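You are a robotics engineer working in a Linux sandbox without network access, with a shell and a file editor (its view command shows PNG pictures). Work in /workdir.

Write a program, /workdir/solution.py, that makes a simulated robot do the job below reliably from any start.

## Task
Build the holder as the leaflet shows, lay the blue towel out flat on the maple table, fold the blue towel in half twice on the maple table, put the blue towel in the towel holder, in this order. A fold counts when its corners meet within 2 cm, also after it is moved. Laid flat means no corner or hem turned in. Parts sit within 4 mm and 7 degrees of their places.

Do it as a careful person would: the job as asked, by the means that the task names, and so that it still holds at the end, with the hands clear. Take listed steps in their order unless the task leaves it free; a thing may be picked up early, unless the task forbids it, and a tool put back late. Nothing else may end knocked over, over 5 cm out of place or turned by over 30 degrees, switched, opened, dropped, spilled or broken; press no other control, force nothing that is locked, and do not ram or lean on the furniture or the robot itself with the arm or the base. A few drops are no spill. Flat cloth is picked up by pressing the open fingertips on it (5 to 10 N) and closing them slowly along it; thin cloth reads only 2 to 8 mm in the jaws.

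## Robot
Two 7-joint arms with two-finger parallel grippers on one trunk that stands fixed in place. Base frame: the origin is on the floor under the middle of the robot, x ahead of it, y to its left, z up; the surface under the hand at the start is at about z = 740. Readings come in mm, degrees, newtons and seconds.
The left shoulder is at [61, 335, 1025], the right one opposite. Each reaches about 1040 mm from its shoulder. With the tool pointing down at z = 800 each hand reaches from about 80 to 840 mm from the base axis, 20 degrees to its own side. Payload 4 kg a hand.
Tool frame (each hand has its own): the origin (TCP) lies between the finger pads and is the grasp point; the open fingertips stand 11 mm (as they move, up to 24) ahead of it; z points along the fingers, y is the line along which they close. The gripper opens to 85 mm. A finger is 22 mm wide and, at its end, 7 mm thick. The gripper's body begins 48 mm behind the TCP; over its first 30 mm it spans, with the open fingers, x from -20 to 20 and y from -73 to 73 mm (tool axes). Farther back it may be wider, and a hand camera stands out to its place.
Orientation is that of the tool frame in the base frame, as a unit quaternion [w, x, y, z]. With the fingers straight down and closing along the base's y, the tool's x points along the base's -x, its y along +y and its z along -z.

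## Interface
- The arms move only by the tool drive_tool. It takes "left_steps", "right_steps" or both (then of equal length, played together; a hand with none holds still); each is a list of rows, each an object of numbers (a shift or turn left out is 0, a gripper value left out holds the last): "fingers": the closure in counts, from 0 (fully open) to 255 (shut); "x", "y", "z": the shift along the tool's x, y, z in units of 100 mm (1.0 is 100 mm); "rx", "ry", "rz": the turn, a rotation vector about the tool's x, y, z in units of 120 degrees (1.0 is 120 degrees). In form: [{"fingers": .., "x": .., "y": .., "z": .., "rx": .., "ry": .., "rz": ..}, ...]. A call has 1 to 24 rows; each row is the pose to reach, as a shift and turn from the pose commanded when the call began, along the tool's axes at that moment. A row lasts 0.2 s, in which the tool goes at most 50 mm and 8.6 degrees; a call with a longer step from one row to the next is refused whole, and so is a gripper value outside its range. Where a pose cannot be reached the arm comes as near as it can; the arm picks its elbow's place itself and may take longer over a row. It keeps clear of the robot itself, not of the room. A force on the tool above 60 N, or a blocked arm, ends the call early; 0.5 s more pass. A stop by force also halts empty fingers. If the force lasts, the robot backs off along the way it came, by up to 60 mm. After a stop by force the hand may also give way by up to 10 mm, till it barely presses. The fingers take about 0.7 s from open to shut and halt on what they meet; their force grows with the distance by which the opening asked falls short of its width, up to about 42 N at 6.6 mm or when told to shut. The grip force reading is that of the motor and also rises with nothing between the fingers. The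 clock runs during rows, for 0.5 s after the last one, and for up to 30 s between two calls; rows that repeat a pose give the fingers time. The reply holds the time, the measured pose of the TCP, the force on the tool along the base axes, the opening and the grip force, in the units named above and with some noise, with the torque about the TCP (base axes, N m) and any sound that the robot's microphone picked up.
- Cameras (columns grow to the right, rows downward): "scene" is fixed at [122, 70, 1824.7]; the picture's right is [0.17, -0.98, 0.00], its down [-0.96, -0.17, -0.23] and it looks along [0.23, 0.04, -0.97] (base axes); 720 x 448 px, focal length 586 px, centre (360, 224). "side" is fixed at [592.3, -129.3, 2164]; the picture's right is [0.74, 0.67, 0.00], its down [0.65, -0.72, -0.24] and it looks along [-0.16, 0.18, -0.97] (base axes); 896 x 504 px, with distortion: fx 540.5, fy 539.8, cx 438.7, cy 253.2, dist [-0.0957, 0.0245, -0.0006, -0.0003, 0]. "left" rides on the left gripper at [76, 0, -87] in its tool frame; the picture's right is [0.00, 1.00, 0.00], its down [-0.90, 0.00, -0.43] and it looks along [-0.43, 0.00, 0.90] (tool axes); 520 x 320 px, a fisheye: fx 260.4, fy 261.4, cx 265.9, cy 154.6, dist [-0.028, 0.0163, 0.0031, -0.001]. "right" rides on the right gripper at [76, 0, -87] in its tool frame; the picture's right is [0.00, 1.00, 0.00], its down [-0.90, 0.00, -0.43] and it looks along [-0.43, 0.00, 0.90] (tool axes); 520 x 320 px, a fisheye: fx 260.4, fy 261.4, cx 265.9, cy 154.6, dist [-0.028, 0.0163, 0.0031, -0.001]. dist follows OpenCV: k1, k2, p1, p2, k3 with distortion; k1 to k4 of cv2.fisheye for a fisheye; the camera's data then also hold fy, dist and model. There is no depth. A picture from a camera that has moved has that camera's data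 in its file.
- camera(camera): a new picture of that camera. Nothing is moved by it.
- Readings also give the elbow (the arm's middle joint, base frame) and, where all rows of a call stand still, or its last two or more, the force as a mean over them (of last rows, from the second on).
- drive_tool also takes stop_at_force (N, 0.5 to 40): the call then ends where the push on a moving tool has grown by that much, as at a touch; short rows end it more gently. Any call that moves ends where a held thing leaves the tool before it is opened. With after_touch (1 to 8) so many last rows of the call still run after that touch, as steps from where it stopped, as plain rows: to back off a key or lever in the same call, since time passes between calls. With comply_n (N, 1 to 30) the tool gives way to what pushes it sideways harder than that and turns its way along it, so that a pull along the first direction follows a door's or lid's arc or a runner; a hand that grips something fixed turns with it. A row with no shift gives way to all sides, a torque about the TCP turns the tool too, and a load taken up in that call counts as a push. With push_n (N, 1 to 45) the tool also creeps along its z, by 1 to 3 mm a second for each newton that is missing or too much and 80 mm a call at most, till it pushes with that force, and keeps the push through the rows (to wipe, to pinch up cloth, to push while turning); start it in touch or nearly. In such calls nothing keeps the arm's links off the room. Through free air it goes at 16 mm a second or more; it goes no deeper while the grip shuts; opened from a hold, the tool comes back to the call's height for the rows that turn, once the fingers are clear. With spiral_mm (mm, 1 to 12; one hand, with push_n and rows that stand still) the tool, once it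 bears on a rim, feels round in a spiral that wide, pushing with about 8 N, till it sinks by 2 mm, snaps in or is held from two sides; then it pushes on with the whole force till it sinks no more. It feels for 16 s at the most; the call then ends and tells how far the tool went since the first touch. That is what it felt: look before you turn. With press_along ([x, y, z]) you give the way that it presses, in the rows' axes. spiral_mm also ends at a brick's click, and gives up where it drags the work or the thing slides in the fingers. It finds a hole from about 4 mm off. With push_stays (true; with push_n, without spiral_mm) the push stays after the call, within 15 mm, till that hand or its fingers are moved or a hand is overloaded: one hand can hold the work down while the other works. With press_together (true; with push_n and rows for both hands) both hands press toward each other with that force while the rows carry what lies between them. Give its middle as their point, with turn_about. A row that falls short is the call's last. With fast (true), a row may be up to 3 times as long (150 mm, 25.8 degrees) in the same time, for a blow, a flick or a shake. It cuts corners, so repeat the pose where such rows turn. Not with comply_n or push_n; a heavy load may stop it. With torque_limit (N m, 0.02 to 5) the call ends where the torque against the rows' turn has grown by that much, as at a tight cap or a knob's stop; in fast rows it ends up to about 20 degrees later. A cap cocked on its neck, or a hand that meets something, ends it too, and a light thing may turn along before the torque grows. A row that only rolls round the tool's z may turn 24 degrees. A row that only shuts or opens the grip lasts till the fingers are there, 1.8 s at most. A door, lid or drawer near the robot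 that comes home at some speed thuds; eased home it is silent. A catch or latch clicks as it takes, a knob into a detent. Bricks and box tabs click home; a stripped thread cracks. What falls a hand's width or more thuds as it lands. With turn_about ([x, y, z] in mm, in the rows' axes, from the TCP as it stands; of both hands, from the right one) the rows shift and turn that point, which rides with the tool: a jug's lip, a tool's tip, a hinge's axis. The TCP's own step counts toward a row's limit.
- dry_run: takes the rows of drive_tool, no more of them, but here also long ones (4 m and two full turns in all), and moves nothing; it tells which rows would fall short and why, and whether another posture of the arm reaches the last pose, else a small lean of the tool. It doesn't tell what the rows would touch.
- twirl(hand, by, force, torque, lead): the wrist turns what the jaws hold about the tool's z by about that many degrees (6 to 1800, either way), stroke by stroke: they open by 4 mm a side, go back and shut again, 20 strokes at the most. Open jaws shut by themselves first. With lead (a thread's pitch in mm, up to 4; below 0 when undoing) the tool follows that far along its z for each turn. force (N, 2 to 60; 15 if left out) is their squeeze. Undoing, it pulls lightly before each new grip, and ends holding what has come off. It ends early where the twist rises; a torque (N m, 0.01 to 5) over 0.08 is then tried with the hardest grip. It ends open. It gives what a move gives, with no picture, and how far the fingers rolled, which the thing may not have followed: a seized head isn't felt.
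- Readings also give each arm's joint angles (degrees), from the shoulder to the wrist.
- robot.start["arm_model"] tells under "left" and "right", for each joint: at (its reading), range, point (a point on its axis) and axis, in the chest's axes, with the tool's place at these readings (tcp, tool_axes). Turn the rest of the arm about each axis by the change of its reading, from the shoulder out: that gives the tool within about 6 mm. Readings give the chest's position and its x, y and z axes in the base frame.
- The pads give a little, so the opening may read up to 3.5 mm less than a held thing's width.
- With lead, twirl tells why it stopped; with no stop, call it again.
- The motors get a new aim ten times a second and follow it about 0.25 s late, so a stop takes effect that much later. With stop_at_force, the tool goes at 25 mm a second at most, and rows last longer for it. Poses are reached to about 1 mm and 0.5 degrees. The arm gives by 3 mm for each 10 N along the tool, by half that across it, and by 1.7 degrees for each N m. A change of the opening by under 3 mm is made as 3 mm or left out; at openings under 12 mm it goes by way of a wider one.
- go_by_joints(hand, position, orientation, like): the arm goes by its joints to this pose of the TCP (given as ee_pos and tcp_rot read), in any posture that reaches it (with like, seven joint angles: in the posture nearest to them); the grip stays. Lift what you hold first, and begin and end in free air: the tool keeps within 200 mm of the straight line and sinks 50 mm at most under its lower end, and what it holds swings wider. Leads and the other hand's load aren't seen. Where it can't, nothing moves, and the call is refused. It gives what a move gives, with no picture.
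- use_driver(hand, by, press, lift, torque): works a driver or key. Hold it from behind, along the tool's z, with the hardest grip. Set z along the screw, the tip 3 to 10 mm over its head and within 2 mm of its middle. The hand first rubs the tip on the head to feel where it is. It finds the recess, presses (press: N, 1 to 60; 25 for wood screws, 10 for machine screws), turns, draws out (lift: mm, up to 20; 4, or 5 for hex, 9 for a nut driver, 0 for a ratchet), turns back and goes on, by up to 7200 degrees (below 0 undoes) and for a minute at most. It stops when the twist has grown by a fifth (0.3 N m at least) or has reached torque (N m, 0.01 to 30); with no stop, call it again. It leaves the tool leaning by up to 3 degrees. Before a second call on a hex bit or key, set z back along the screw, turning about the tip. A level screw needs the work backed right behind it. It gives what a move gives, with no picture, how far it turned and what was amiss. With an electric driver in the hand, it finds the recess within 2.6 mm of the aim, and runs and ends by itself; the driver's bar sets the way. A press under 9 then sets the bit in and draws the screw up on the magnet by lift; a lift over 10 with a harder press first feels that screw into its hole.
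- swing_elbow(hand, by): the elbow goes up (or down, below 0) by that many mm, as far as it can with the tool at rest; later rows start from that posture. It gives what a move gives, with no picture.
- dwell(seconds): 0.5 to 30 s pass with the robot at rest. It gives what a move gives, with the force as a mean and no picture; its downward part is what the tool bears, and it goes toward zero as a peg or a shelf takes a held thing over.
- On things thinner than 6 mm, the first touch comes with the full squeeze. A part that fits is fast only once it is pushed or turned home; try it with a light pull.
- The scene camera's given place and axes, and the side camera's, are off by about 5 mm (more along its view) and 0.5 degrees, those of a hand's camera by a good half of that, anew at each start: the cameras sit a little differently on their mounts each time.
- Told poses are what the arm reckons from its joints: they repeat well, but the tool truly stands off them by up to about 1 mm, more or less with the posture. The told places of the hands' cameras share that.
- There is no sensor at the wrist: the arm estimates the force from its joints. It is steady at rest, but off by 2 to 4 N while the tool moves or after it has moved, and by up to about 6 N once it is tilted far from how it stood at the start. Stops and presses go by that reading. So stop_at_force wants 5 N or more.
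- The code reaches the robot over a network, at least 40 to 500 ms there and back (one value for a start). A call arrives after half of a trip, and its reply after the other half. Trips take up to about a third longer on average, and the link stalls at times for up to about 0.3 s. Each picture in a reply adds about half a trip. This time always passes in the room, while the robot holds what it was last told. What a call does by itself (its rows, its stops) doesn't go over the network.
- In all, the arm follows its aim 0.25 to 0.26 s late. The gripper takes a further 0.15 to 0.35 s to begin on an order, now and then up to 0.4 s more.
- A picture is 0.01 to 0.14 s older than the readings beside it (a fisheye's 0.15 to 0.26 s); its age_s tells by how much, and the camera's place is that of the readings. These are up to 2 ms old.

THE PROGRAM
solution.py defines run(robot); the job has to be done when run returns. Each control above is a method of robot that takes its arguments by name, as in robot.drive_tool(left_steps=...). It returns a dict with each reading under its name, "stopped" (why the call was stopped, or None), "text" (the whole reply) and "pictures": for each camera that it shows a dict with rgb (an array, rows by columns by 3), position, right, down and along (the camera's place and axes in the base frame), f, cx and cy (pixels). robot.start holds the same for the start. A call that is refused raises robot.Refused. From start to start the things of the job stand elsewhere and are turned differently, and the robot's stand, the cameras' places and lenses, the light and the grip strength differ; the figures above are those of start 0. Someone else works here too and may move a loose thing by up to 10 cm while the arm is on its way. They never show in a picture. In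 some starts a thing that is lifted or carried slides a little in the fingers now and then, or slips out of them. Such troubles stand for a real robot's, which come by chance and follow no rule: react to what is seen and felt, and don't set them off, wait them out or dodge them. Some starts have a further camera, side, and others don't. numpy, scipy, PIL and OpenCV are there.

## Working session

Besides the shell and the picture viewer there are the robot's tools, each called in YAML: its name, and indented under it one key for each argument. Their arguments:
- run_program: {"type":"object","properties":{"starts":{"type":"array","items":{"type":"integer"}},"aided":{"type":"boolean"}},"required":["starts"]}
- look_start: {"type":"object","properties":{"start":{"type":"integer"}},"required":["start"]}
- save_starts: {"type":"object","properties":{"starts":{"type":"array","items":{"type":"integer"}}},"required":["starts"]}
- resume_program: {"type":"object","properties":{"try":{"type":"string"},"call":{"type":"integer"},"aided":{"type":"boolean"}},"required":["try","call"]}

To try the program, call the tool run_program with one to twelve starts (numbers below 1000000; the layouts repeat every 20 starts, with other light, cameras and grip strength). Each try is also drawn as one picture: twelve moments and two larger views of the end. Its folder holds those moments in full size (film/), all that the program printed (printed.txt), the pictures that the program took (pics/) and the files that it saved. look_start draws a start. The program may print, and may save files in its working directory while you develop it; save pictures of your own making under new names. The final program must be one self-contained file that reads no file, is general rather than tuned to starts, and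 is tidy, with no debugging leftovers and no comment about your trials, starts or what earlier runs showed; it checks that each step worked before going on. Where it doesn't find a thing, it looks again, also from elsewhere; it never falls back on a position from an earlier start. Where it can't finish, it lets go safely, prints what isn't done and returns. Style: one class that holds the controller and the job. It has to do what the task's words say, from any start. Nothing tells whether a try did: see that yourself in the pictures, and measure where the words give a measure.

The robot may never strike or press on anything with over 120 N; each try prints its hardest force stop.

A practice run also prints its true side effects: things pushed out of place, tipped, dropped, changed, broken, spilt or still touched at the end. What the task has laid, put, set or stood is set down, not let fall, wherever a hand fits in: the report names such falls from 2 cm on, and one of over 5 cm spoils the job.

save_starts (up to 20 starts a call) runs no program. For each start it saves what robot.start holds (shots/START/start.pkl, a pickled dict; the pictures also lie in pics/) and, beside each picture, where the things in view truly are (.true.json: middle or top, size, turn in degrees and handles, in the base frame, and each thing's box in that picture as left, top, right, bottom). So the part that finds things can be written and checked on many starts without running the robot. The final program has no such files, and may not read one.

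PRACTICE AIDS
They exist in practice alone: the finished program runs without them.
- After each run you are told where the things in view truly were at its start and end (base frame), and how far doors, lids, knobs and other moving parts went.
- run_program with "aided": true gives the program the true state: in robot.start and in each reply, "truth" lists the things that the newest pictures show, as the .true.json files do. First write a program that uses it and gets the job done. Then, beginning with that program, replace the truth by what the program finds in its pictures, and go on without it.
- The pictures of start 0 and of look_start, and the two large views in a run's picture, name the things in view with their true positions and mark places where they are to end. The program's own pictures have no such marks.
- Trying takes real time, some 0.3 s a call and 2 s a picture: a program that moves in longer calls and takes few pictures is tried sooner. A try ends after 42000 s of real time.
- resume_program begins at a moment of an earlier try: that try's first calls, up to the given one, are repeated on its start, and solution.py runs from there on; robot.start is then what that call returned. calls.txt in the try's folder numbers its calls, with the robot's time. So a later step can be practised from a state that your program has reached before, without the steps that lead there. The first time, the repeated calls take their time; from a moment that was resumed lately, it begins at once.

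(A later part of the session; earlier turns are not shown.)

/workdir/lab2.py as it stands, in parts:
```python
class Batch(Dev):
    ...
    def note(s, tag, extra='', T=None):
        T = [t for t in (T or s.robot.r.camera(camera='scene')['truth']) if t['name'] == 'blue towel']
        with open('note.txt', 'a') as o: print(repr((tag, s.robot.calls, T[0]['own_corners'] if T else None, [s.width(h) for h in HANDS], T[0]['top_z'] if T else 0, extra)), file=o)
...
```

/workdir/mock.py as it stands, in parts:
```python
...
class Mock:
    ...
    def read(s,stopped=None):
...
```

```bash
cd /workdir; awk '/^def rehang/{f=1} /^def run/{f=0} f' runs/069_start153/solution.py | cut -c1-250; cut -c1-170 runs/069_start153/printed.txt | head -40; awk '/^def run/{f=1} f' runs/073_start220/solution.py | cut -c1-260;  awk '/^def run/{f=1} f' runs/077_start260/solution.py | cut -c1-260; awk '/^def run/{f=1} f' runs/076_start240/solution.py | cut -c1-260
```

```text
def rehang(J, t, W=50, roll=48, pin=100, bite=27, keep=0.8, shake=0, side=0):
    crease = max((t.corners + np.roll(t.corners, -1, 0)) / 2, key=lambda m: m[1]); u = unit(crease - t.middle); yaw = bearing(u) - 270; crease = crease + side * np.array([u[1], -u[0]])
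    a, n = scoop_pose(crease + 12 * u, u, yaw, roll, W)
    J.travel({'left': a + pose([0, 0, 30], 0)}, widths={'left': W}); J.go({'left': a - pose([0, 0, 4], 0)}, step=5, stop_at_force=6); J.shift(['left'], [0, 0, 1.5])
    J.touch({'right': J.footing('right', crease - pin * u, -90, 25)}, 0); J.press(['right'], 5, push_stays=True)
    J.shift(['left'], [*(-(12 + bite) * u), 0], step=4); J.snap('left', 'in', BOX)
    ws = np.r_[np.linspace(W, 0, 6)[1:], 0, 0]
    J.play({'left': [J.at['left'] + pose(n * (W - w) / 2 * keep, 0) for w in ws]}, {'left': ws}); J.snap('left', f'shut {J.width("left")}', BOX); rel(J, 'shut')
    J.shift(['right'], [0, 0, 60]); J.use('left')
    up = pose([410, J.lane[0] + 150, TABLE + 215], -180)
    J.go({'left': J.at['left'] + pose([0, -20, 60], 0)}, step=15); J.go({'left': up}, step=18); show('hung', J.C())
    if shake:
        J.play({'left': [up + pose([shake * np.sin(i * np.pi / 2) * (1 - i / 16), 0, 15 * (-1) ** i * (i < 14)], 0) for i in range(1, 17)] + [up] * 6}); show('shaken', J.C())
    J.lay({'left': pose([410, J.lane[0] + 290, TABLE], -180)}, np.array([0, 1.]), 190, 40, low=10); J.snap('left', 'low', BOX)
    J.grip(['left'], 30); J.shift(['left'], [0, 0, 10], step=10); J.shift(['left'], [0, 30, 10], step=10); J.shift(['left'], [0, 0, 70], step=20); rel(J, 'end'); J.snap('left', 'end', BOX)
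MOUNT = {'left': [1.6309020059666517, 0.5684893805350821, 7.035752499723035, -0.0023110404665059713, 0.25896083816919324, 0.006927648122593704], 'right': [1.8650204153321963, 0.25168366919197654, -1.4284581465660822, 0.02122764240993188, -0.164909421
start    along [5 7 -9 -3] across [14 10 -15 -9] z [1 6 1 3] M33 top 35
{'bite': 27} 17 [198. 158. 192. 134.]
shut     along [6 8 -10 -4] across [15 10 -16 -9] z [1 6 1 3] M34 top 32
hung     [413,159,741] c1[-28,6,39] c2[-38,36,18] c3[-34,26,18] M55
end      along [34 1 -20 -15] across [10 -4 -9 2] z [1 8 1 2] M57 top 46
{'bite': 15, 'shake': 25} 14 [203. 140. 180. 135.]
shut     along [32 2 -19 -15] across [11 -4 -8 2] z [1 8 1 2] M55 top 49
hung     [405,172,741] c1[-53,-9,58] c2[-55,12,29] c3[-39,5,21] M79
shaken   [416,184,741] c1[-67,-30,59] c2[-67,-3,29] c3[-46,-12,20] M94
end      along [28 -7 -18 -3] across [22 -24 -13 14] z [1 6 1 1] M58 top 37
{'bite': 15, 'shake': 25} 22 [204. 137. 199. 138.]
shut     along [29 -7 -19 -4] across [22 -23 -13 14] z [1 6 1 1] M60 top 33
hung     [396,152,741] c1[-54,7,58] c2[-58,37,33] c3[-44,25,28] M80
shaken   [392,154,741] c1[-49,-2,58] c2[-54,30,31] c3[-40,17,27] M76
end      along [21 -3 -15 -3] across [53 -29 -22 -2] z [1 4 1 1] M86 top 38
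def run(robot):
    J = Batch(Spy(robot)); k = J.layout() % 12; J.snaps = {'2': ('closed', 'hung'), '3': ('touch', 'closed', 'hung', 'low')}; J.assemble = True
    V = dict(pinch=((56, 56, 14), (52, 52, 0), (52, 64, 0))[k % 3], inset=(15, 36)[k // 3 % 2], bite=(44, 54)[k // 6])
    open('V.txt', 'w').write(repr(V))
    try:
        t = J.seen('flat', J.flatten())
        J.stage = '1'
        J.fold(t, np.array([0, -1]), np.array([400, J.lane[0] + 95]), (PINCH, PINCH), 3, (13.5, 13.5), 0, 0)
        t = J.seen('half', J.see_towel())
        J.stage = '2'; J.GAP = V['pinch'][2]
        J.fold(t, np.array([-1, 0]), np.array([365, t.middle[1]]), V['pinch'][:2], 0, (16, V['inset']), 6, 40)
        t = J.seen('packet', J.see_towel())
        J.stage = '3'; J.GAP = 0
        J.stow(t, V['bite']); J.seen('stowed', J.see_stowed())
    except (RuntimeError, InterruptedError, robot.Refused) as e: print('FAILED', repr(e))
    finally:
        if J.ims: J.sheet(12)
    if k == 0: raise SystemError
def run(robot):
    J = Batch(Spy(robot)); k = J.layout() % 12; J.snaps = {'2': ('tent', 'closed', 'free'), '3': ('touch', 'closed', 'hung'), '4': ('closed',)}
    V = dict(twist=(0, 5, 10)[k % 3], W=(56, 50)[k // 3 % 2], turned=k // 6, D=(104, 112)[k % 2], roll1=(0, 30)[k % 4 // 2])
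    open('V.txt', 'w').write(repr(V))
    try:
        t = J.seen('flat', J.flatten())
        J.stage = '1'; toward = np.array([0, -1])
        Y = (-180, -360) if 0 else (wrap(180, J.easy_yaw('left', t.middle + [120, 0])), wrap(0, J.easy_yaw('right', t.middle - [120, 0])))
        aims, offs, L = grips(t, toward, 1, (13.5, 13.5), (0, 0), V['twist'], Y)
        drop = (L - PINCH) / 2
        J.pinch(aims, dict.fromkeys(aims, (0, 0)), PINCH)
        J.go({h: J.at[h] + pose([0, 0, drop], -V['twist']) for h in HANDS}, step=20); J.cn('hung')
        lay2(J, ends_at(np.array([400, J.lane[0] + 95]), [1, 0], offs, Y, (0, 0)), toward, drop + 15, 55, 10 if V['roll1'] else 8, V['roll1'], 'lay')
        release(J, toward, 0, V['roll1'])
        t = J.seen('half', J.see_towel())
        J.stage = '2'; J.GAP = 14; P = (-6, 6)
        aims, offs, L = grips(t, np.array([-1, 0]), 0, (16, 15), P, 0, (-270, -270))
        drop = (L - V['W']) / 2
        J.pinch(aims, dict.fromkeys(aims, (0, 0)), V['W'])
        J.shift(HANDS, [0, 0, drop], step=20); J.cn('hung')
        if max(map(J.width, HANDS)) > 9 or min(map(J.width, HANDS)) < 3.1: print('BAD', [J.width(h) for h in HANDS])
        y = t.middle[1]
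        def straight(offs, x=365): return ends_at(np.array([x, y]), [0, 1], offs, (-270, -270), P)
        def turned(offs): return ends_at(np.array([385, J.lane[0] + 120]), [-1, 0], offs, (-180, -180), P)
        A = lambda: lay2(J, straight(offs), [-1, 0], drop + 15, 55, 8, 0, 'A', (0.7, 0.45, 0.25, 0.12, 0))
        B = lambda: lay2(J, straight(offs, 390), [-1, 0], drop + 15, 35, 8, 20, 'B')
        C = lambda: lay2(J, turned(offs), [0, -1], drop + 15, 55, 14, 45, 'C')
        for f in (A, B, C) if V['turned'] else (C, B, A): f()
        toward = [0, -1] if V['turned'] else [-1, 0]
        release(J, toward, 0, 45 * V['turned'])
        t = J.seen('packet', J.see_towel())
        for J.stage, D in (('3', V['D']), ('4', 216 - V['D'])):
            if t.stray > 25: break
            offs = regrip(J, t, toward, D)
            lay2(J, straight(offs), [-1, 0], D + 20, 45, 8, 0, 'A')
            toward = [-1, 0]
            release(J, toward, 30, 0)
            t = J.seen('again', J.see_towel())
    except (RuntimeError, InterruptedError, robot.Refused) as e: print('FAILED', repr(e))
    finally:
        if J.ims: J.sheet(8)
    if k == 0: raise SystemError
def run(robot):
    J = Batch(Spy(robot)); k = J.layout() % 12; J.snaps = {'3': ('closed', 'hung', 'low'), '4': ('closed', 'hung', 'low')}
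    V = dict(bite=(36, 50, 64)[k % 3], thick=(4.5, 7)[k // 3 % 2], push=(7, 12)[k // 6], most=15, pitches=((0, 18), (-3, 8))[k % 2])
    F = dict(w=(56, 60)[k % 2], ease=(7, 4)[k // 2 % 2])
    open('V.txt', 'w').write(repr((V, F)))
    try:
        t = J.seen('flat', J.flatten())
        J.stage = '1'
        J.fold(t, np.array([0, -1]), np.array([400, J.lane[0] + 95]), (PINCH, PINCH), 6, (13.5, 13.5), 0, 0)
        t = J.seen('half', J.see_towel())
        J.stage = '2'; J.GAP = 14; J.EASE = F['ease']
        J.fold(t, np.array([-1, 0]), np.array([365, t.middle[1]]), (F['w'],) * 2, 3, (18, 15), 5, 40)
        t = J.seen('packet', J.see_towel())
        for J.stage in '34':
            if not measures(t, PACKET, 25): break
            scrape(J, t, **V)
            t = J.seen('again', J.see_towel())
    except (RuntimeError, InterruptedError, robot.Refused) as e: print('FAILED', repr(e))
    finally:
        if J.ims: J.sheet(12)
    if k == 0: raise SystemError
```

```bash
cd /workdir; python - <<'E'
import glob,numpy as np
f=lambda v:','.join(str(int(round(x))) for x in v)
for d in sorted(glob.glob('runs/07[78]_start*/note.txt')):
    N=[eval(l) for l in open(d)]; o=[]
    V=open(d.replace('note','V')).read()
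    for n in N:
        if n[2] is None: continue
        c=np.array(n[2]); M=max(np.linalg.norm(a-b) for a in c for b in c); d0=c-c[0]; t=n[0]
        if t in('packet','again','at3','at4','at5') or (t=='atO' and M<60): o.append(f"\n    {t} M{M:.0f} x[{f(d0[1:,0])}] y[{f(d0[1:,1])}] t{n[4]-740:.0f} {n[5] if len(n)>5 else ''}"); ref=c
        elif t in('3closed','4closed'): o.append(f"-> w{n[3]} moved x[{f((c-ref)[:,0])}]")
        elif t in('2hung','3hung','4hung'): o.append(f"{t} w{n[3][0]} [{f(d0[1:,2])}]")
    if len(o)>1: print(d[5:17],V[:60],*o)
E
```

```text
077_start260 {'twist': 0, 'W': 56, 'turned': 0, 'D': 104, 'roll1': 0} 2hung w4.1 [4,10,22] 
    packet M24 x[-8,-22,-19] y[-6,6,14] t28 (13, [141.0, 200.0, 149.0, 200.0]) -> w[5.2, 4.1] moved x[-2,0,0,-8] 3hung w5.2 [1,18,24] 
    again M23 x[-3,-21,-17] y[-4,10,9] t31 (11, [196.0, 140.0, 195.0, 151.0]) -> w[4.1, 3.5] moved x[5,4,4,2] 4hung w4.1 [1,6,23] 
    again M24 x[-4,-13,-20] y[-6,8,12] t27 (12, [198.0, 141.0, 201.0, 145.0])
077_start261 {'twist': 5, 'W': 56, 'turned': 0, 'D': 112, 'roll1': 0} 2hung w4.4 [4,10,9] 
    packet M21 x[-10,-20,-3] y[-3,6,3] t22 (5, [140.0, 197.0, 138.0, 199.0]) -> w[6.4, 5.2] moved x[8,9,8,8] 3hung w6.0 [4,6,7] 
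    again M12 x[-6,-11,-1] y[-5,-1,1] t18 (3, [140.0, 194.0, 138.0, 198.0]) -> w[13.2, 12.0] moved x[6,6,6,4] 4hung w12.8 [-4,32,47] 
    again M91 x[-5,-29,-16] y[-5,80,84] t41 (22, [158.0, 223.0, 128.0, 203.0])
077_start263 {'twist': 0, 'W': 50, 'turned': 0, 'D': 112, 'roll1': 30} 2hung w2.4 [0,41,42] 
    packet M188 x[-135,-85,-76] y[56,168,167] t28 (49, [202.0, 223.0, 176.0, 207.0])
077_start264 {'twist': 5, 'W': 50, 'turned': 0, 'D': 104, 'roll1': 0} 2hung w5.2 [3,6,8] 
    packet M20 x[-8,-19,-3] y[-1,7,5] t18 (5, [141.0, 200.0, 139.0, 200.0]) -> w[8.8, 7.2] moved x[8,8,9,4] 3hung w4.0 [0,-1,18] 
    again M23 x[-1,-5,-12] y[10,18,19] t20 (8, [140.0, 197.0, 144.0, 192.0]) -> w[3.2, 4.4] moved x[0,0,0,-2] 4hung w3.2 [1,-15,31] 
    again M38 x[-3,0,-30] y[-3,-3,20] t20 (11, [140.0, 205.0, 143.0, 200.0])
077_start265 {'twist': 10, 'W': 50, 'turned': 0, 'D': 112, 'roll1': 0} 2hung w4.0 [7,15,14] 
    packet M29 x[-5,-28,-16] y[-6,7,8] t30 (7, [138.0, 196.0, 152.0, 198.0]) -> w[4.0, 6.0] moved x[1,2,1,-3] 3hung w4.0 [0,17,24] 
    again M27 x[-5,-26,-20] y[-5,5,6] t31 (7, [197.0, 137.0, 196.0, 151.0]) -> w[13.7, 4.3] moved x[4,4,4,4] 4hung w12.8 [-2,33,52] 
    again M114 x[-42,-19,0] y[20,100,114] t37 (14, [139.0, 212.0, 130.0, 193.0])
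077_start266 {'twist': 0, 'W': 56, 'turned': 1, 'D': 104, 'roll1': 30} 2hung w8.4 [3,7,18] 
    packet M25 x[6,0,10] y[-4,-12,-23] t26 (9, [192.0, 137.0, 195.0, 151.0]) -> w[4.8, 7.9] moved x[0,0,0,-4] 3hung w4.3 [2,-3,42] 
    again M58 x[-2,-6,-30] y[3,9,-44] t29 (8, [137.0, 198.0, 142.0, 190.0]) -> w[4.0, 4.3] moved x[4,3,3,4] 4hung w4.0 [1,-3,29] 
    again M53 x[-5,-7,-27] y[6,12,-37] t24 (8, [139.0, 198.0, 142.0, 193.0])
077_start267 {'twist': 5, 'W': 56, 'turned': 1, 'D': 112, 'roll1': 30} 2hung w4.4 [40,45,4] 
    packet M51 x[-21,-23,-1] y[-41,-46,-5] t18 (10, [199.0, 133.0, 205.0, 160.0]) -> w[11.3, 8.5] moved x[-1,0,1,0] 3hung w10.8 [0,60,46] 
    again M186 x[-32,-68,-58] y[75,173,131] t33 (25, [174.0, 203.0, 135.0, 210.0])
077_start268 {'twist': 10, 'W': 56, 'turned': 1, 'D': 104, 'roll1': 0} 2hung w4.4 [5,9,5] 
    packet M21 x[4,-3,-4] y[-7,-21,-7] t26 (9, [198.0, 138.0, 199.0, 148.0]) -> w[6.4, 3.6] moved x[-6,-6,-6,-3] 3hung w4.4 [3,1,8] 
    again M12 x[-4,-12,-1] y[-5,0,-3] t18 (3, [142.0, 197.0, 138.0, 195.0]) -> w[6.0, 4.0] moved x[3,2,2,4] 4hung w5.2 [4,0,4] 
    again M13 x[-6,-11,2] y[-3,-2,-2] t18 (3, [140.0, 195.0, 138.0, 198.0])
077_start269 {'twist': 0, 'W': 50, 'turned': 1, 'D': 112, 'roll1': 0} 2hung w3.1 [5,19,8] 
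    packet M23 x[3,-4,-7] y[-5,-23,-8] t30 (8, [145.0, 198.0, 138.0, 197.0]) -> w[2.9, 5.2] moved x[6,7,5,5] 3hung w2.9 [0,43,41] 
    again M100 x[-11,-36,-29] y[-1,91,90] t48 (28, [141.0, 182.0, 167.0, 204.0])
077_start271 {'twist': 10, 'W': 50, 'turned': 1, 'D': 112, 'roll1': 30} 2hung w2.8 [5,46,39] 
    packet M137 x[-23,-135,-136] y[-53,-25,-18] t41 (49, [198.0, 182.0, 219.0, 135.0])
078_start280 {'W2': 56, 'D3': 112, 'WN': 48, 'D4': 112} 2hung w4.4 [4,11,28] 
    at3 M20 x[-3,-16,-20] y[-10,-1,0] t28 (10, [138.0, 195.0, 152.0, 195.0]) -> w[4.0, 6.4] moved x[6,5,6,4] 3hung w4.0 [2,-1,21] 
    atO M17 x[-3,-4,-17] y[-8,-8,2] t24 (9, [140.0, 201.0, 143.0, 194.0]) 
    atO M24 x[-18,-19,-13] y[15,14,0] t28 (11, [134.0, 189.0, 147.0, 195.0])
078_start282 {'W2': 56, 'D3': 115, 'WN': 30, 'D4': 115} 2hung w4.4 [3,10,13] 
    at3 M15 x[-7,-15,-7] y[0,1,-11] t23 (3, [139.0, 197.0, 138.0, 194.0]) -> w[2.9, 3.9] moved x[12,13,13,8] 
    at3 M15 x[-7,-15,-14] y[1,3,-4] t23 (4, [135.0, 196.0, 142.0, 194.0]) -> w[2.3, 5.2] moved x[13,13,13,11] 
    at3 M19 x[-6,-14,-19] y[1,3,-1] t20 (3, [134.0, 194.0, 148.0, 193.0]) -> w[4.4, 3.9] moved x[6,6,5,7] 3hung w4.4 [1,-1,25] 
    at4 M17 x[-9,-14,-16] y[-2,-1,-4] t25 (5, [134.0, 196.0, 145.0, 196.0]) -> w[3.6, 3.9] moved x[4,5,4,1] 4hung w3.6 [2,-1,27] 
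    at5 M20 x[-1,-2,-1] y[-16,-16,-20] t43 (9, [204.0, 139.0, 202.0, 150.0])
078_start283 {'W2': 59, 'D3': 115, 'WN': 48, 'D4': 115} 2hung w3.2 [2,12,9] 
    at3 M21 x[-2,-21,-7] y[-7,3,-4] t22 (5, [141.0, 199.0, 142.0, 197.0]) -> w[2.4, 5.2] moved x[9,10,11,9] 
    at3 M22 x[-2,-20,-10] y[-8,4,-2] t22 (6, [137.0, 199.0, 147.0, 196.0]) -> w[4.0, 4.8] moved x[2,3,3,0] 3hung w4.0 [0,17,23] 
    atO M28 x[-1,-25,-18] y[-7,8,2] t28 (9, [139.0, 196.0, 148.0, 200.0])
078_start284 {'W2': 56, 'D3': 112, 'WN': 38, 'D4': 112} 2hung w4.4 [3,24,22] 
    atO M31 x[-5,-31,-20] y[-4,5,4] t28 (7, [139.0, 195.0, 156.0, 199.0])
078_start285 {'W2': 59, 'D3': 112, 'WN': 30, 'D4': 112} 2hung w4.0 [8,9,3] 
    at3 M44 x[-10,-43,-1] y[-3,-4,-1] t27 (3, [137.0, 189.0, 131.0, 194.0]) -> w[6.4, 4.0] moved x[7,6,5,7] 3hung w6.0 [3,4,3] 
    at4 M13 x[-6,-10,2] y[-4,-6,-3] t18 (3, [135.0, 195.0, 135.0, 192.0]) -> w[6.0, 4.4] moved x[9,7,7,8] 4hung w6.0 [4,4,5] 
    at5 M12 x[6,7,4] y[-4,-8,3] t39 (4, [203.0, 140.0, 196.0, 140.0])
078_start288 {'W2': 56, 'D3': 112, 'WN': 30, 'D4': 112} 2hung w6.0 [-3,3,4] 
    at3 M17 x[-4,-16,-3] y[2,3,2] t19 (4, [139.0, 198.0, 141.0, 196.0]) -> w[6.0, 4.4] moved x[5,9,10,-7] 3hung w6.0 [-4,-1,8] 
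    at4 M13 x[-2,-11,-6] y[2,2,1] t18 (2, [139.0, 193.0, 140.0, 196.0]) -> w[10.3, 4.8] moved x[4,4,4,-10] 
    at4 M21 x[-1,-10,-20] y[1,1,5] t22 (5, [139.0, 195.0, 144.0, 194.0]) -> w[10.8, 4.8] moved x[3,3,3,3] 
    at4 M21 x[-1,-10,-20] y[1,1,5] t23 (5, [138.0, 195.0, 143.0, 195.0]) -> w[13.1, 4.4] moved x[9,7,9,10] 
    atO M20 x[-2,-10,-19] y[2,1,4] t21 (4, [137.0, 195.0, 145.0, 194.0]) 
    atO M13 x[-3,-11,-10] y[2,1,-1] t17 (4, [136.0, 196.0, 142.0, 197.0])
078_start291 {'W2': 59, 'D3': 115, 'WN': 30, 'D4': 115} 2hung w3.7 [-29,6,5] 
    atO M47 x[9,-10,0] y[-43,0,-1] t28 (19, [132.0, 185.0, 157.0, 209.0])
```

```bash
mkdir -p /workdir/sim && cd /workdir/sim && cat > s2.py <<'E'
"""2D chain model of two cloth layers and a parallel gripper; forces in vertex weights."""
import numpy as np, cv2, copy
G=9810.; N=21; L=13.5; DT=1.6e-4
class Sim:
    def __init__(s,B,kb=0.5,mc=0.8,mt=0.5,mf=1.2,press=100,squeeze=300,layers=2):
        s.B=B; s.n=n=N*layers; s.V=n+8; s.layers=layers; b=lambda v:np.broadcast_to(np.asarray(v,float),B).copy(); s.b=b
        s.kb,s.mc,s.mt,s.mf,s.press,s.squeeze=map(b,(kb,mc,mt,mf,press,squeeze))
        s.X=np.zeros((B,s.V),complex); s.U=s.X.copy()
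        seg=[(l*N+i,l*N+i+1) for l in range(layers) for i in range(N-1)]+[(n+4*f+i,n+4*f+(i+1)%4) for f in (0,1) for i in range(4)]
        s.sa,s.sb=np.array(seg).T; v=np.arange(s.V)[:,None]
        s.ok=(v!=s.sa)&(v!=s.sb)&~((v>=n)&(s.sa>=n))
        s.S=np.zeros(B*s.V*len(seg)); s.key=np.zeros(0,int); s.sp=np.zeros(0); s.st=np.zeros((B,n))
        s.hx,s.hz,s.W,s.roll=b(0),b(200),b(50),b(0); s.vz=b(0); s.F=b(0); s.frames=[]; s.fingers(); s.U[:]=0
    def pick(s,idx):
        o=copy.copy(s); s.S[s.key]=s.sp; S=s.S.reshape(s.B,-1)[idx].ravel().copy(); s.S[s.key]=0
        for k in 'kb mc mt mf press squeeze X U st hx hz W roll vz F'.split(): setattr(o,k,getattr(s,k)[idx].copy())
        o.B=B=len(idx); o.b=lambda v:np.broadcast_to(np.asarray(v,float),B).copy(); o.S=S; o.key=np.flatnonzero(S); o.sp=S[o.key]; o.frames=[]; return o
    def __getstate__(s): return {k:v for k,v in vars(s).items() if k!='b'}
    def flat(s,off=0):
        x=(np.arange(N)-10)*L
        for l in range(s.layers): s.X[:,l*N:(l+1)*N]=x+1j*(1+2*l)+(s.b(off)[:,None] if l else 0)
        s.X[:,:s.n]+=1j*np.random.default_rng(0).uniform(0,0.15,(s.B,s.n))
    def fingers(s):
        box=np.array([1+1j,6+1j,6+36.5j,1+36.5j]); h=s.W[:,None]/2
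        P=np.hstack([-np.conj(box+h),box+h])*np.exp(1j*np.radians(s.roll))[:,None]+(s.hx+1j*s.hz)[:,None]
        s.U[:,s.n:]=(P-s.X[:,s.n:])/DT; s.X[:,s.n:]=P
    def pairs(s):
        s.S[s.key]=s.sp
        X=s.X.astype(np.complex64); a=X[:,s.sa][:,None]; e=X[:,s.sb][:,None]-a; q=(X[:,:,None]-a)/e
        d=np.abs(q-np.clip(q.real,0,1))*np.abs(e); near=(d<3.6)&s.ok; key=np.flatnonzero(near)
        sp=s.S[key]; s.S[s.key]=0; s.key,s.sp=key,sp
        bb,v,g=np.unravel_index(key,near.shape); s.iv,s.ia,s.ib=bb*s.V+v,bb*s.V+s.sa[g],bb*s.V+s.sb[g]
        s.mu=np.where((v>=s.n)|(s.sa[g]>=s.n),s.mf[bb],s.mc[bb]); s.idx=np.concatenate([s.iv,s.ia,s.ib])
    def forces(s):
        X,U,n=s.X.ravel(),s.U.ravel(),s.n
        a=X[s.ia]; e=X[s.ib]-a; r=X[s.iv]-a; t=np.clip((r/e).real,0,1); d=r-t*e; D=np.abs(d)+1e-9; nn=d/D
        ua=U[s.ia]; w=(U[s.iv]-ua-t*(U[s.ib]-ua))*np.conj(nn); pen=np.maximum(2-D,0)
        fn=np.maximum(250*pen-np.minimum(pen*1.5,0.03)*w.real,0); lim=s.mu*fn/150
        s.sp=np.clip(s.sp+w.imag*DT,-lim,lim); f=(fn-1j*np.clip(150*s.sp+0.015*w.imag,-s.mu*fn,s.mu*fn))*nn; ft=f*t; f3=np.concatenate([f,ft-f,-ft])
        F=(np.bincount(s.idx,f3.real,X.size)+1j*np.bincount(s.idx,f3.imag,X.size)).reshape(s.B,s.V)
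        C,W=s.X[:,:n],s.U[:,:n]; pen=np.maximum(1-C.imag,0); fn=np.maximum(500*pen-np.minimum(pen*10,0.06)*W.imag,0); lim=s.mt[:,None]*fn
        s.st=np.clip(s.st+W.real*DT,-lim/200,lim/200); Fc=F[:,:n]+1j*(fn-1)-np.clip(200*s.st+0.03*W.real,-lim,lim)
        C=C.reshape(s.B,-1,N); W=W.reshape(s.B,-1,N); Fc=Fc.reshape(s.B,-1,N)
        e=np.diff(C); l=np.abs(e); u=e/l; f=(400*(l-L)+0.04*(np.diff(W)*np.conj(u)).real)*u
        c=s.kb[:,None,None]*np.diff(e); f[...,:-1]-=c; f[...,1:]+=c
        Fc[...,:-1]+=f; Fc[...,1:]-=f
        return Fc.reshape(s.B,n),F[:,n:]
    def phase(s,T,W=None,dx=0,dz=0,roll=None,push=False,pin=0,path=None,drag=25):
        """pin: +1 keeps the +x finger still, -1 the other. push may be per environment."""
        steps=int(T/DT); W0=s.W.copy(); W1=W0 if W is None else s.b(W); r0=s.roll.copy(); r1=r0 if roll is None else s.b(roll)
        dx,dz,pin,push=s.b(dx)/steps,s.b(dz)/steps,s.b(pin),s.b(push)>0
        for i in range(steps):
            if i%12==0: s.pairs()
            Fc,Ff=s.forces(); n=s.n
            s.U[:,:n]=s.U[:,:n]*(1-drag*DT)+Fc*(G*DT); s.X[:,:n]+=s.U[:,:n]*DT
            ax=np.exp(1j*np.radians(s.roll)); s.F+=0.05*(((Ff[:,4:].sum(1)-Ff[:,:4].sum(1))/ax).real/2-s.F)
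            dW=np.clip(W0+(W1-W0)*(i+1)/steps-s.W,-150*DT,300*DT); dW=np.where(dW<0,dW*np.clip(3*(1-s.F/s.squeeze),-0.3,1),dW); dW=np.maximum(dW,-s.W)
            old=pin*s.W/2*ax; s.W=s.W+dW; s.roll=r0+(r1-r0)*(i+1)/steps; m=old-pin*s.W/2*np.exp(1j*np.radians(s.roll))
            up=Ff.imag.sum(1)+500*np.maximum(1-s.X[:,n:].imag,0).sum(1); s.vz+=0.1*(np.clip((up-s.press)*1.0,-60,100)-s.vz)
            if path: p=path((i+1)/steps)-path(i/steps); dx,dz=p.real,p.imag
            s.hx=s.hx+dx+m.real; s.hz=s.hz+m.imag+np.where(push,s.vz*DT,dz); s.fingers()
        s.frames.append(s.X.copy())
    def put(s,x,z,W,roll=0):
        s.hx,s.hz,s.W,s.roll=map(s.b,(x,z,W,roll)); s.fingers(); s.U[:,s.n:]=0; s.F[:]=0
    def hung(s):
        """lengths below the fingertips of c0,c1,c2,c3 (inner +, inner -, outer -, outer +); nan if dropped"""
        out=np.full((s.B,4),np.nan); C=s.X[:,:s.n].reshape(s.B,-1,N)
        for b in range(s.B):
            for k,(l,o) in enumerate(((0,-1),(0,1),(-1,1),(-1,-1))):
                z=C[b,l,::o].imag-(s.hz[b]-8); i=np.argmax(z>0)
                if z.max()>6 and i>0: out[b,k]=L*(i-z[i]/(z[i]-z[i-1]))
        return out
    def ends(s): return s.X[:,[N-1,0,s.n-N,s.n-1]].real
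    def draw(s,name,envs,frames=None,cx=0,labels=None,k=2.6,w=95,h=58):
        rows=[]
        for b in envs:
            row=[]
            for X in (s.frames if frames is None else [s.frames[i] for i in frames]):
                im=np.full((int(h*k),int(w*k),3),255,np.uint8); c=s.b(cx)[b]; P=lambda Z:np.int32(np.c_[(Z.real-c+w/2)*k,(h-2-Z.imag)*k]*8)
                cv2.line(im,(0,int((h-2)*k)),(999,int((h-2)*k)),(0,0,0),1)
                for f in (0,1): cv2.polylines(im,[P(X[b,s.n+4*f:s.n+4*f+4])],True,(120,120,120),int(2*k),cv2.LINE_AA,3)
                for l in range(s.layers):
                    Z=P(X[b,l*N:(l+1)*N]); cv2.polylines(im,[Z],False,((200,80,0),(0,0,220))[l],3,cv2.LINE_AA,3)
                    for i,z in enumerate(Z): cv2.circle(im,tuple(map(int,z)),32 if i==10 else 14,(0,160,0) if i==10 else (0,0,0),-1,cv2.LINE_AA,3)
                im[:,-1]=0; row.append(im)
            if labels: cv2.putText(row[0],labels[b],(2,12),0,0.42,(0,0,0),1,cv2.LINE_AA)
            rows.append(np.hstack(row))
        cv2.imwrite(name,np.vstack(rows))
def pinch(s,x,W,pause,ease,end=0):
    s.put(x,2*s.layers+1.5,W); s.phase(0.06,push=True); s.phase(0.45,W=pause,push=True); s.phase(0.08,dz=ease); s.phase(0.22,W=s.b(end)-3*(s.b(end)==0))
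def lift(s): s.phase(0.2,dz=45)
def lay(s,roll=-20,sweep=0):
    s.phase(0.3,dz=150-s.hz,roll=roll); s.phase(0.2,drag=40)
    s.phase(0.7,path=lambda u:(lambda h:140*h+35*(0.2*h+0.8*h**3)+1j*(141*h))(1-u)+0*s.hx,drag=15); s.phase(0.1)
    s.phase(0.1,W=23); a=np.radians(s.roll); s.phase(0.2,dx=-45*np.sin(a),dz=45*np.cos(a)); s.phase(0.2,dz=30,drag=10)
f=lambda v:','.join('--' if x!=x else str(int(round(x))) for x in v)
E
cat > a1.py <<'E'
from s2 import *
import time; t=time.time()
kb=np.array([0.03,0.06,0.12,0.25,0.5,1.0]); 
for layers,W,p,e in ((1,48,0,0),(2,56,14,7)):
    s=Sim(6,kb=kb,layers=layers); s.flat(-1); s.phase(0.05); pinch(s,0.5,W,p,e); w=s.W.copy(); lift(s); H=s.hung(); lay(s); E=s.ends()
    for b in range(6): print(layers,kb[b],'w',round(w[b],1),'hung',f(H[b,0]-H[b,1:]),'ends',f(E[b,1:]-E[b,0]),'top',s.X[b,:s.n].imag.max().round()+1,'width',(E[b].max()-s.X[b,:s.n].real.min()).round())
    s.frames=[s.frames[i] for i in (2,3,4)]+[X-(X[:,[10]].real+20) for X in (s.frames[-4],s.frames[-3],s.frames[-1])]
    s.draw(f'../v/a{layers}.png',range(6),labels=[str(k) for k in kb]); print(time.time()-t)
E
python a1.py
```

```text
1 0.03 w 0.0 hung --,--,-- ends -270,-270,0 top 2.0 width 270.0
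1 0.06 w 0.0 hung --,--,-- ends -270,-270,0 top 2.0 width 270.0
1 0.12 w 0.0 hung --,--,-- ends -270,-270,0 top 2.0 width 270.0
1 0.25 w 0.0 hung --,--,-- ends -270,-270,0 top 2.0 width 270.0
1 0.5 w 0.0 hung --,--,-- ends -270,-270,0 top 2.0 width 270.0
1 1.0 w 0.0 hung --,--,-- ends -270,-270,0 top 2.0 width 270.0
2.839036226272583
2 0.03 w 1.2 hung --,--,-- ends -270,-203,-173 top 13.0 width 319.0
2 0.06 w 1.2 hung --,--,-- ends -270,-208,-178 top 12.0 width 325.0
2 0.12 w 1.2 hung --,--,-- ends -270,-206,-175 top 12.0 width 323.0
2 0.25 w 1.4 hung --,--,-- ends -270,-212,-183 top 11.0 width 331.0
2 0.5 w 0.0 hung --,--,-- ends -270,-271,-1 top 4.0 width 271.0
2 1.0 w 0.0 hung --,--,-- ends -270,-271,-1 top 4.0 width 271.0
6.2276997566223145
```

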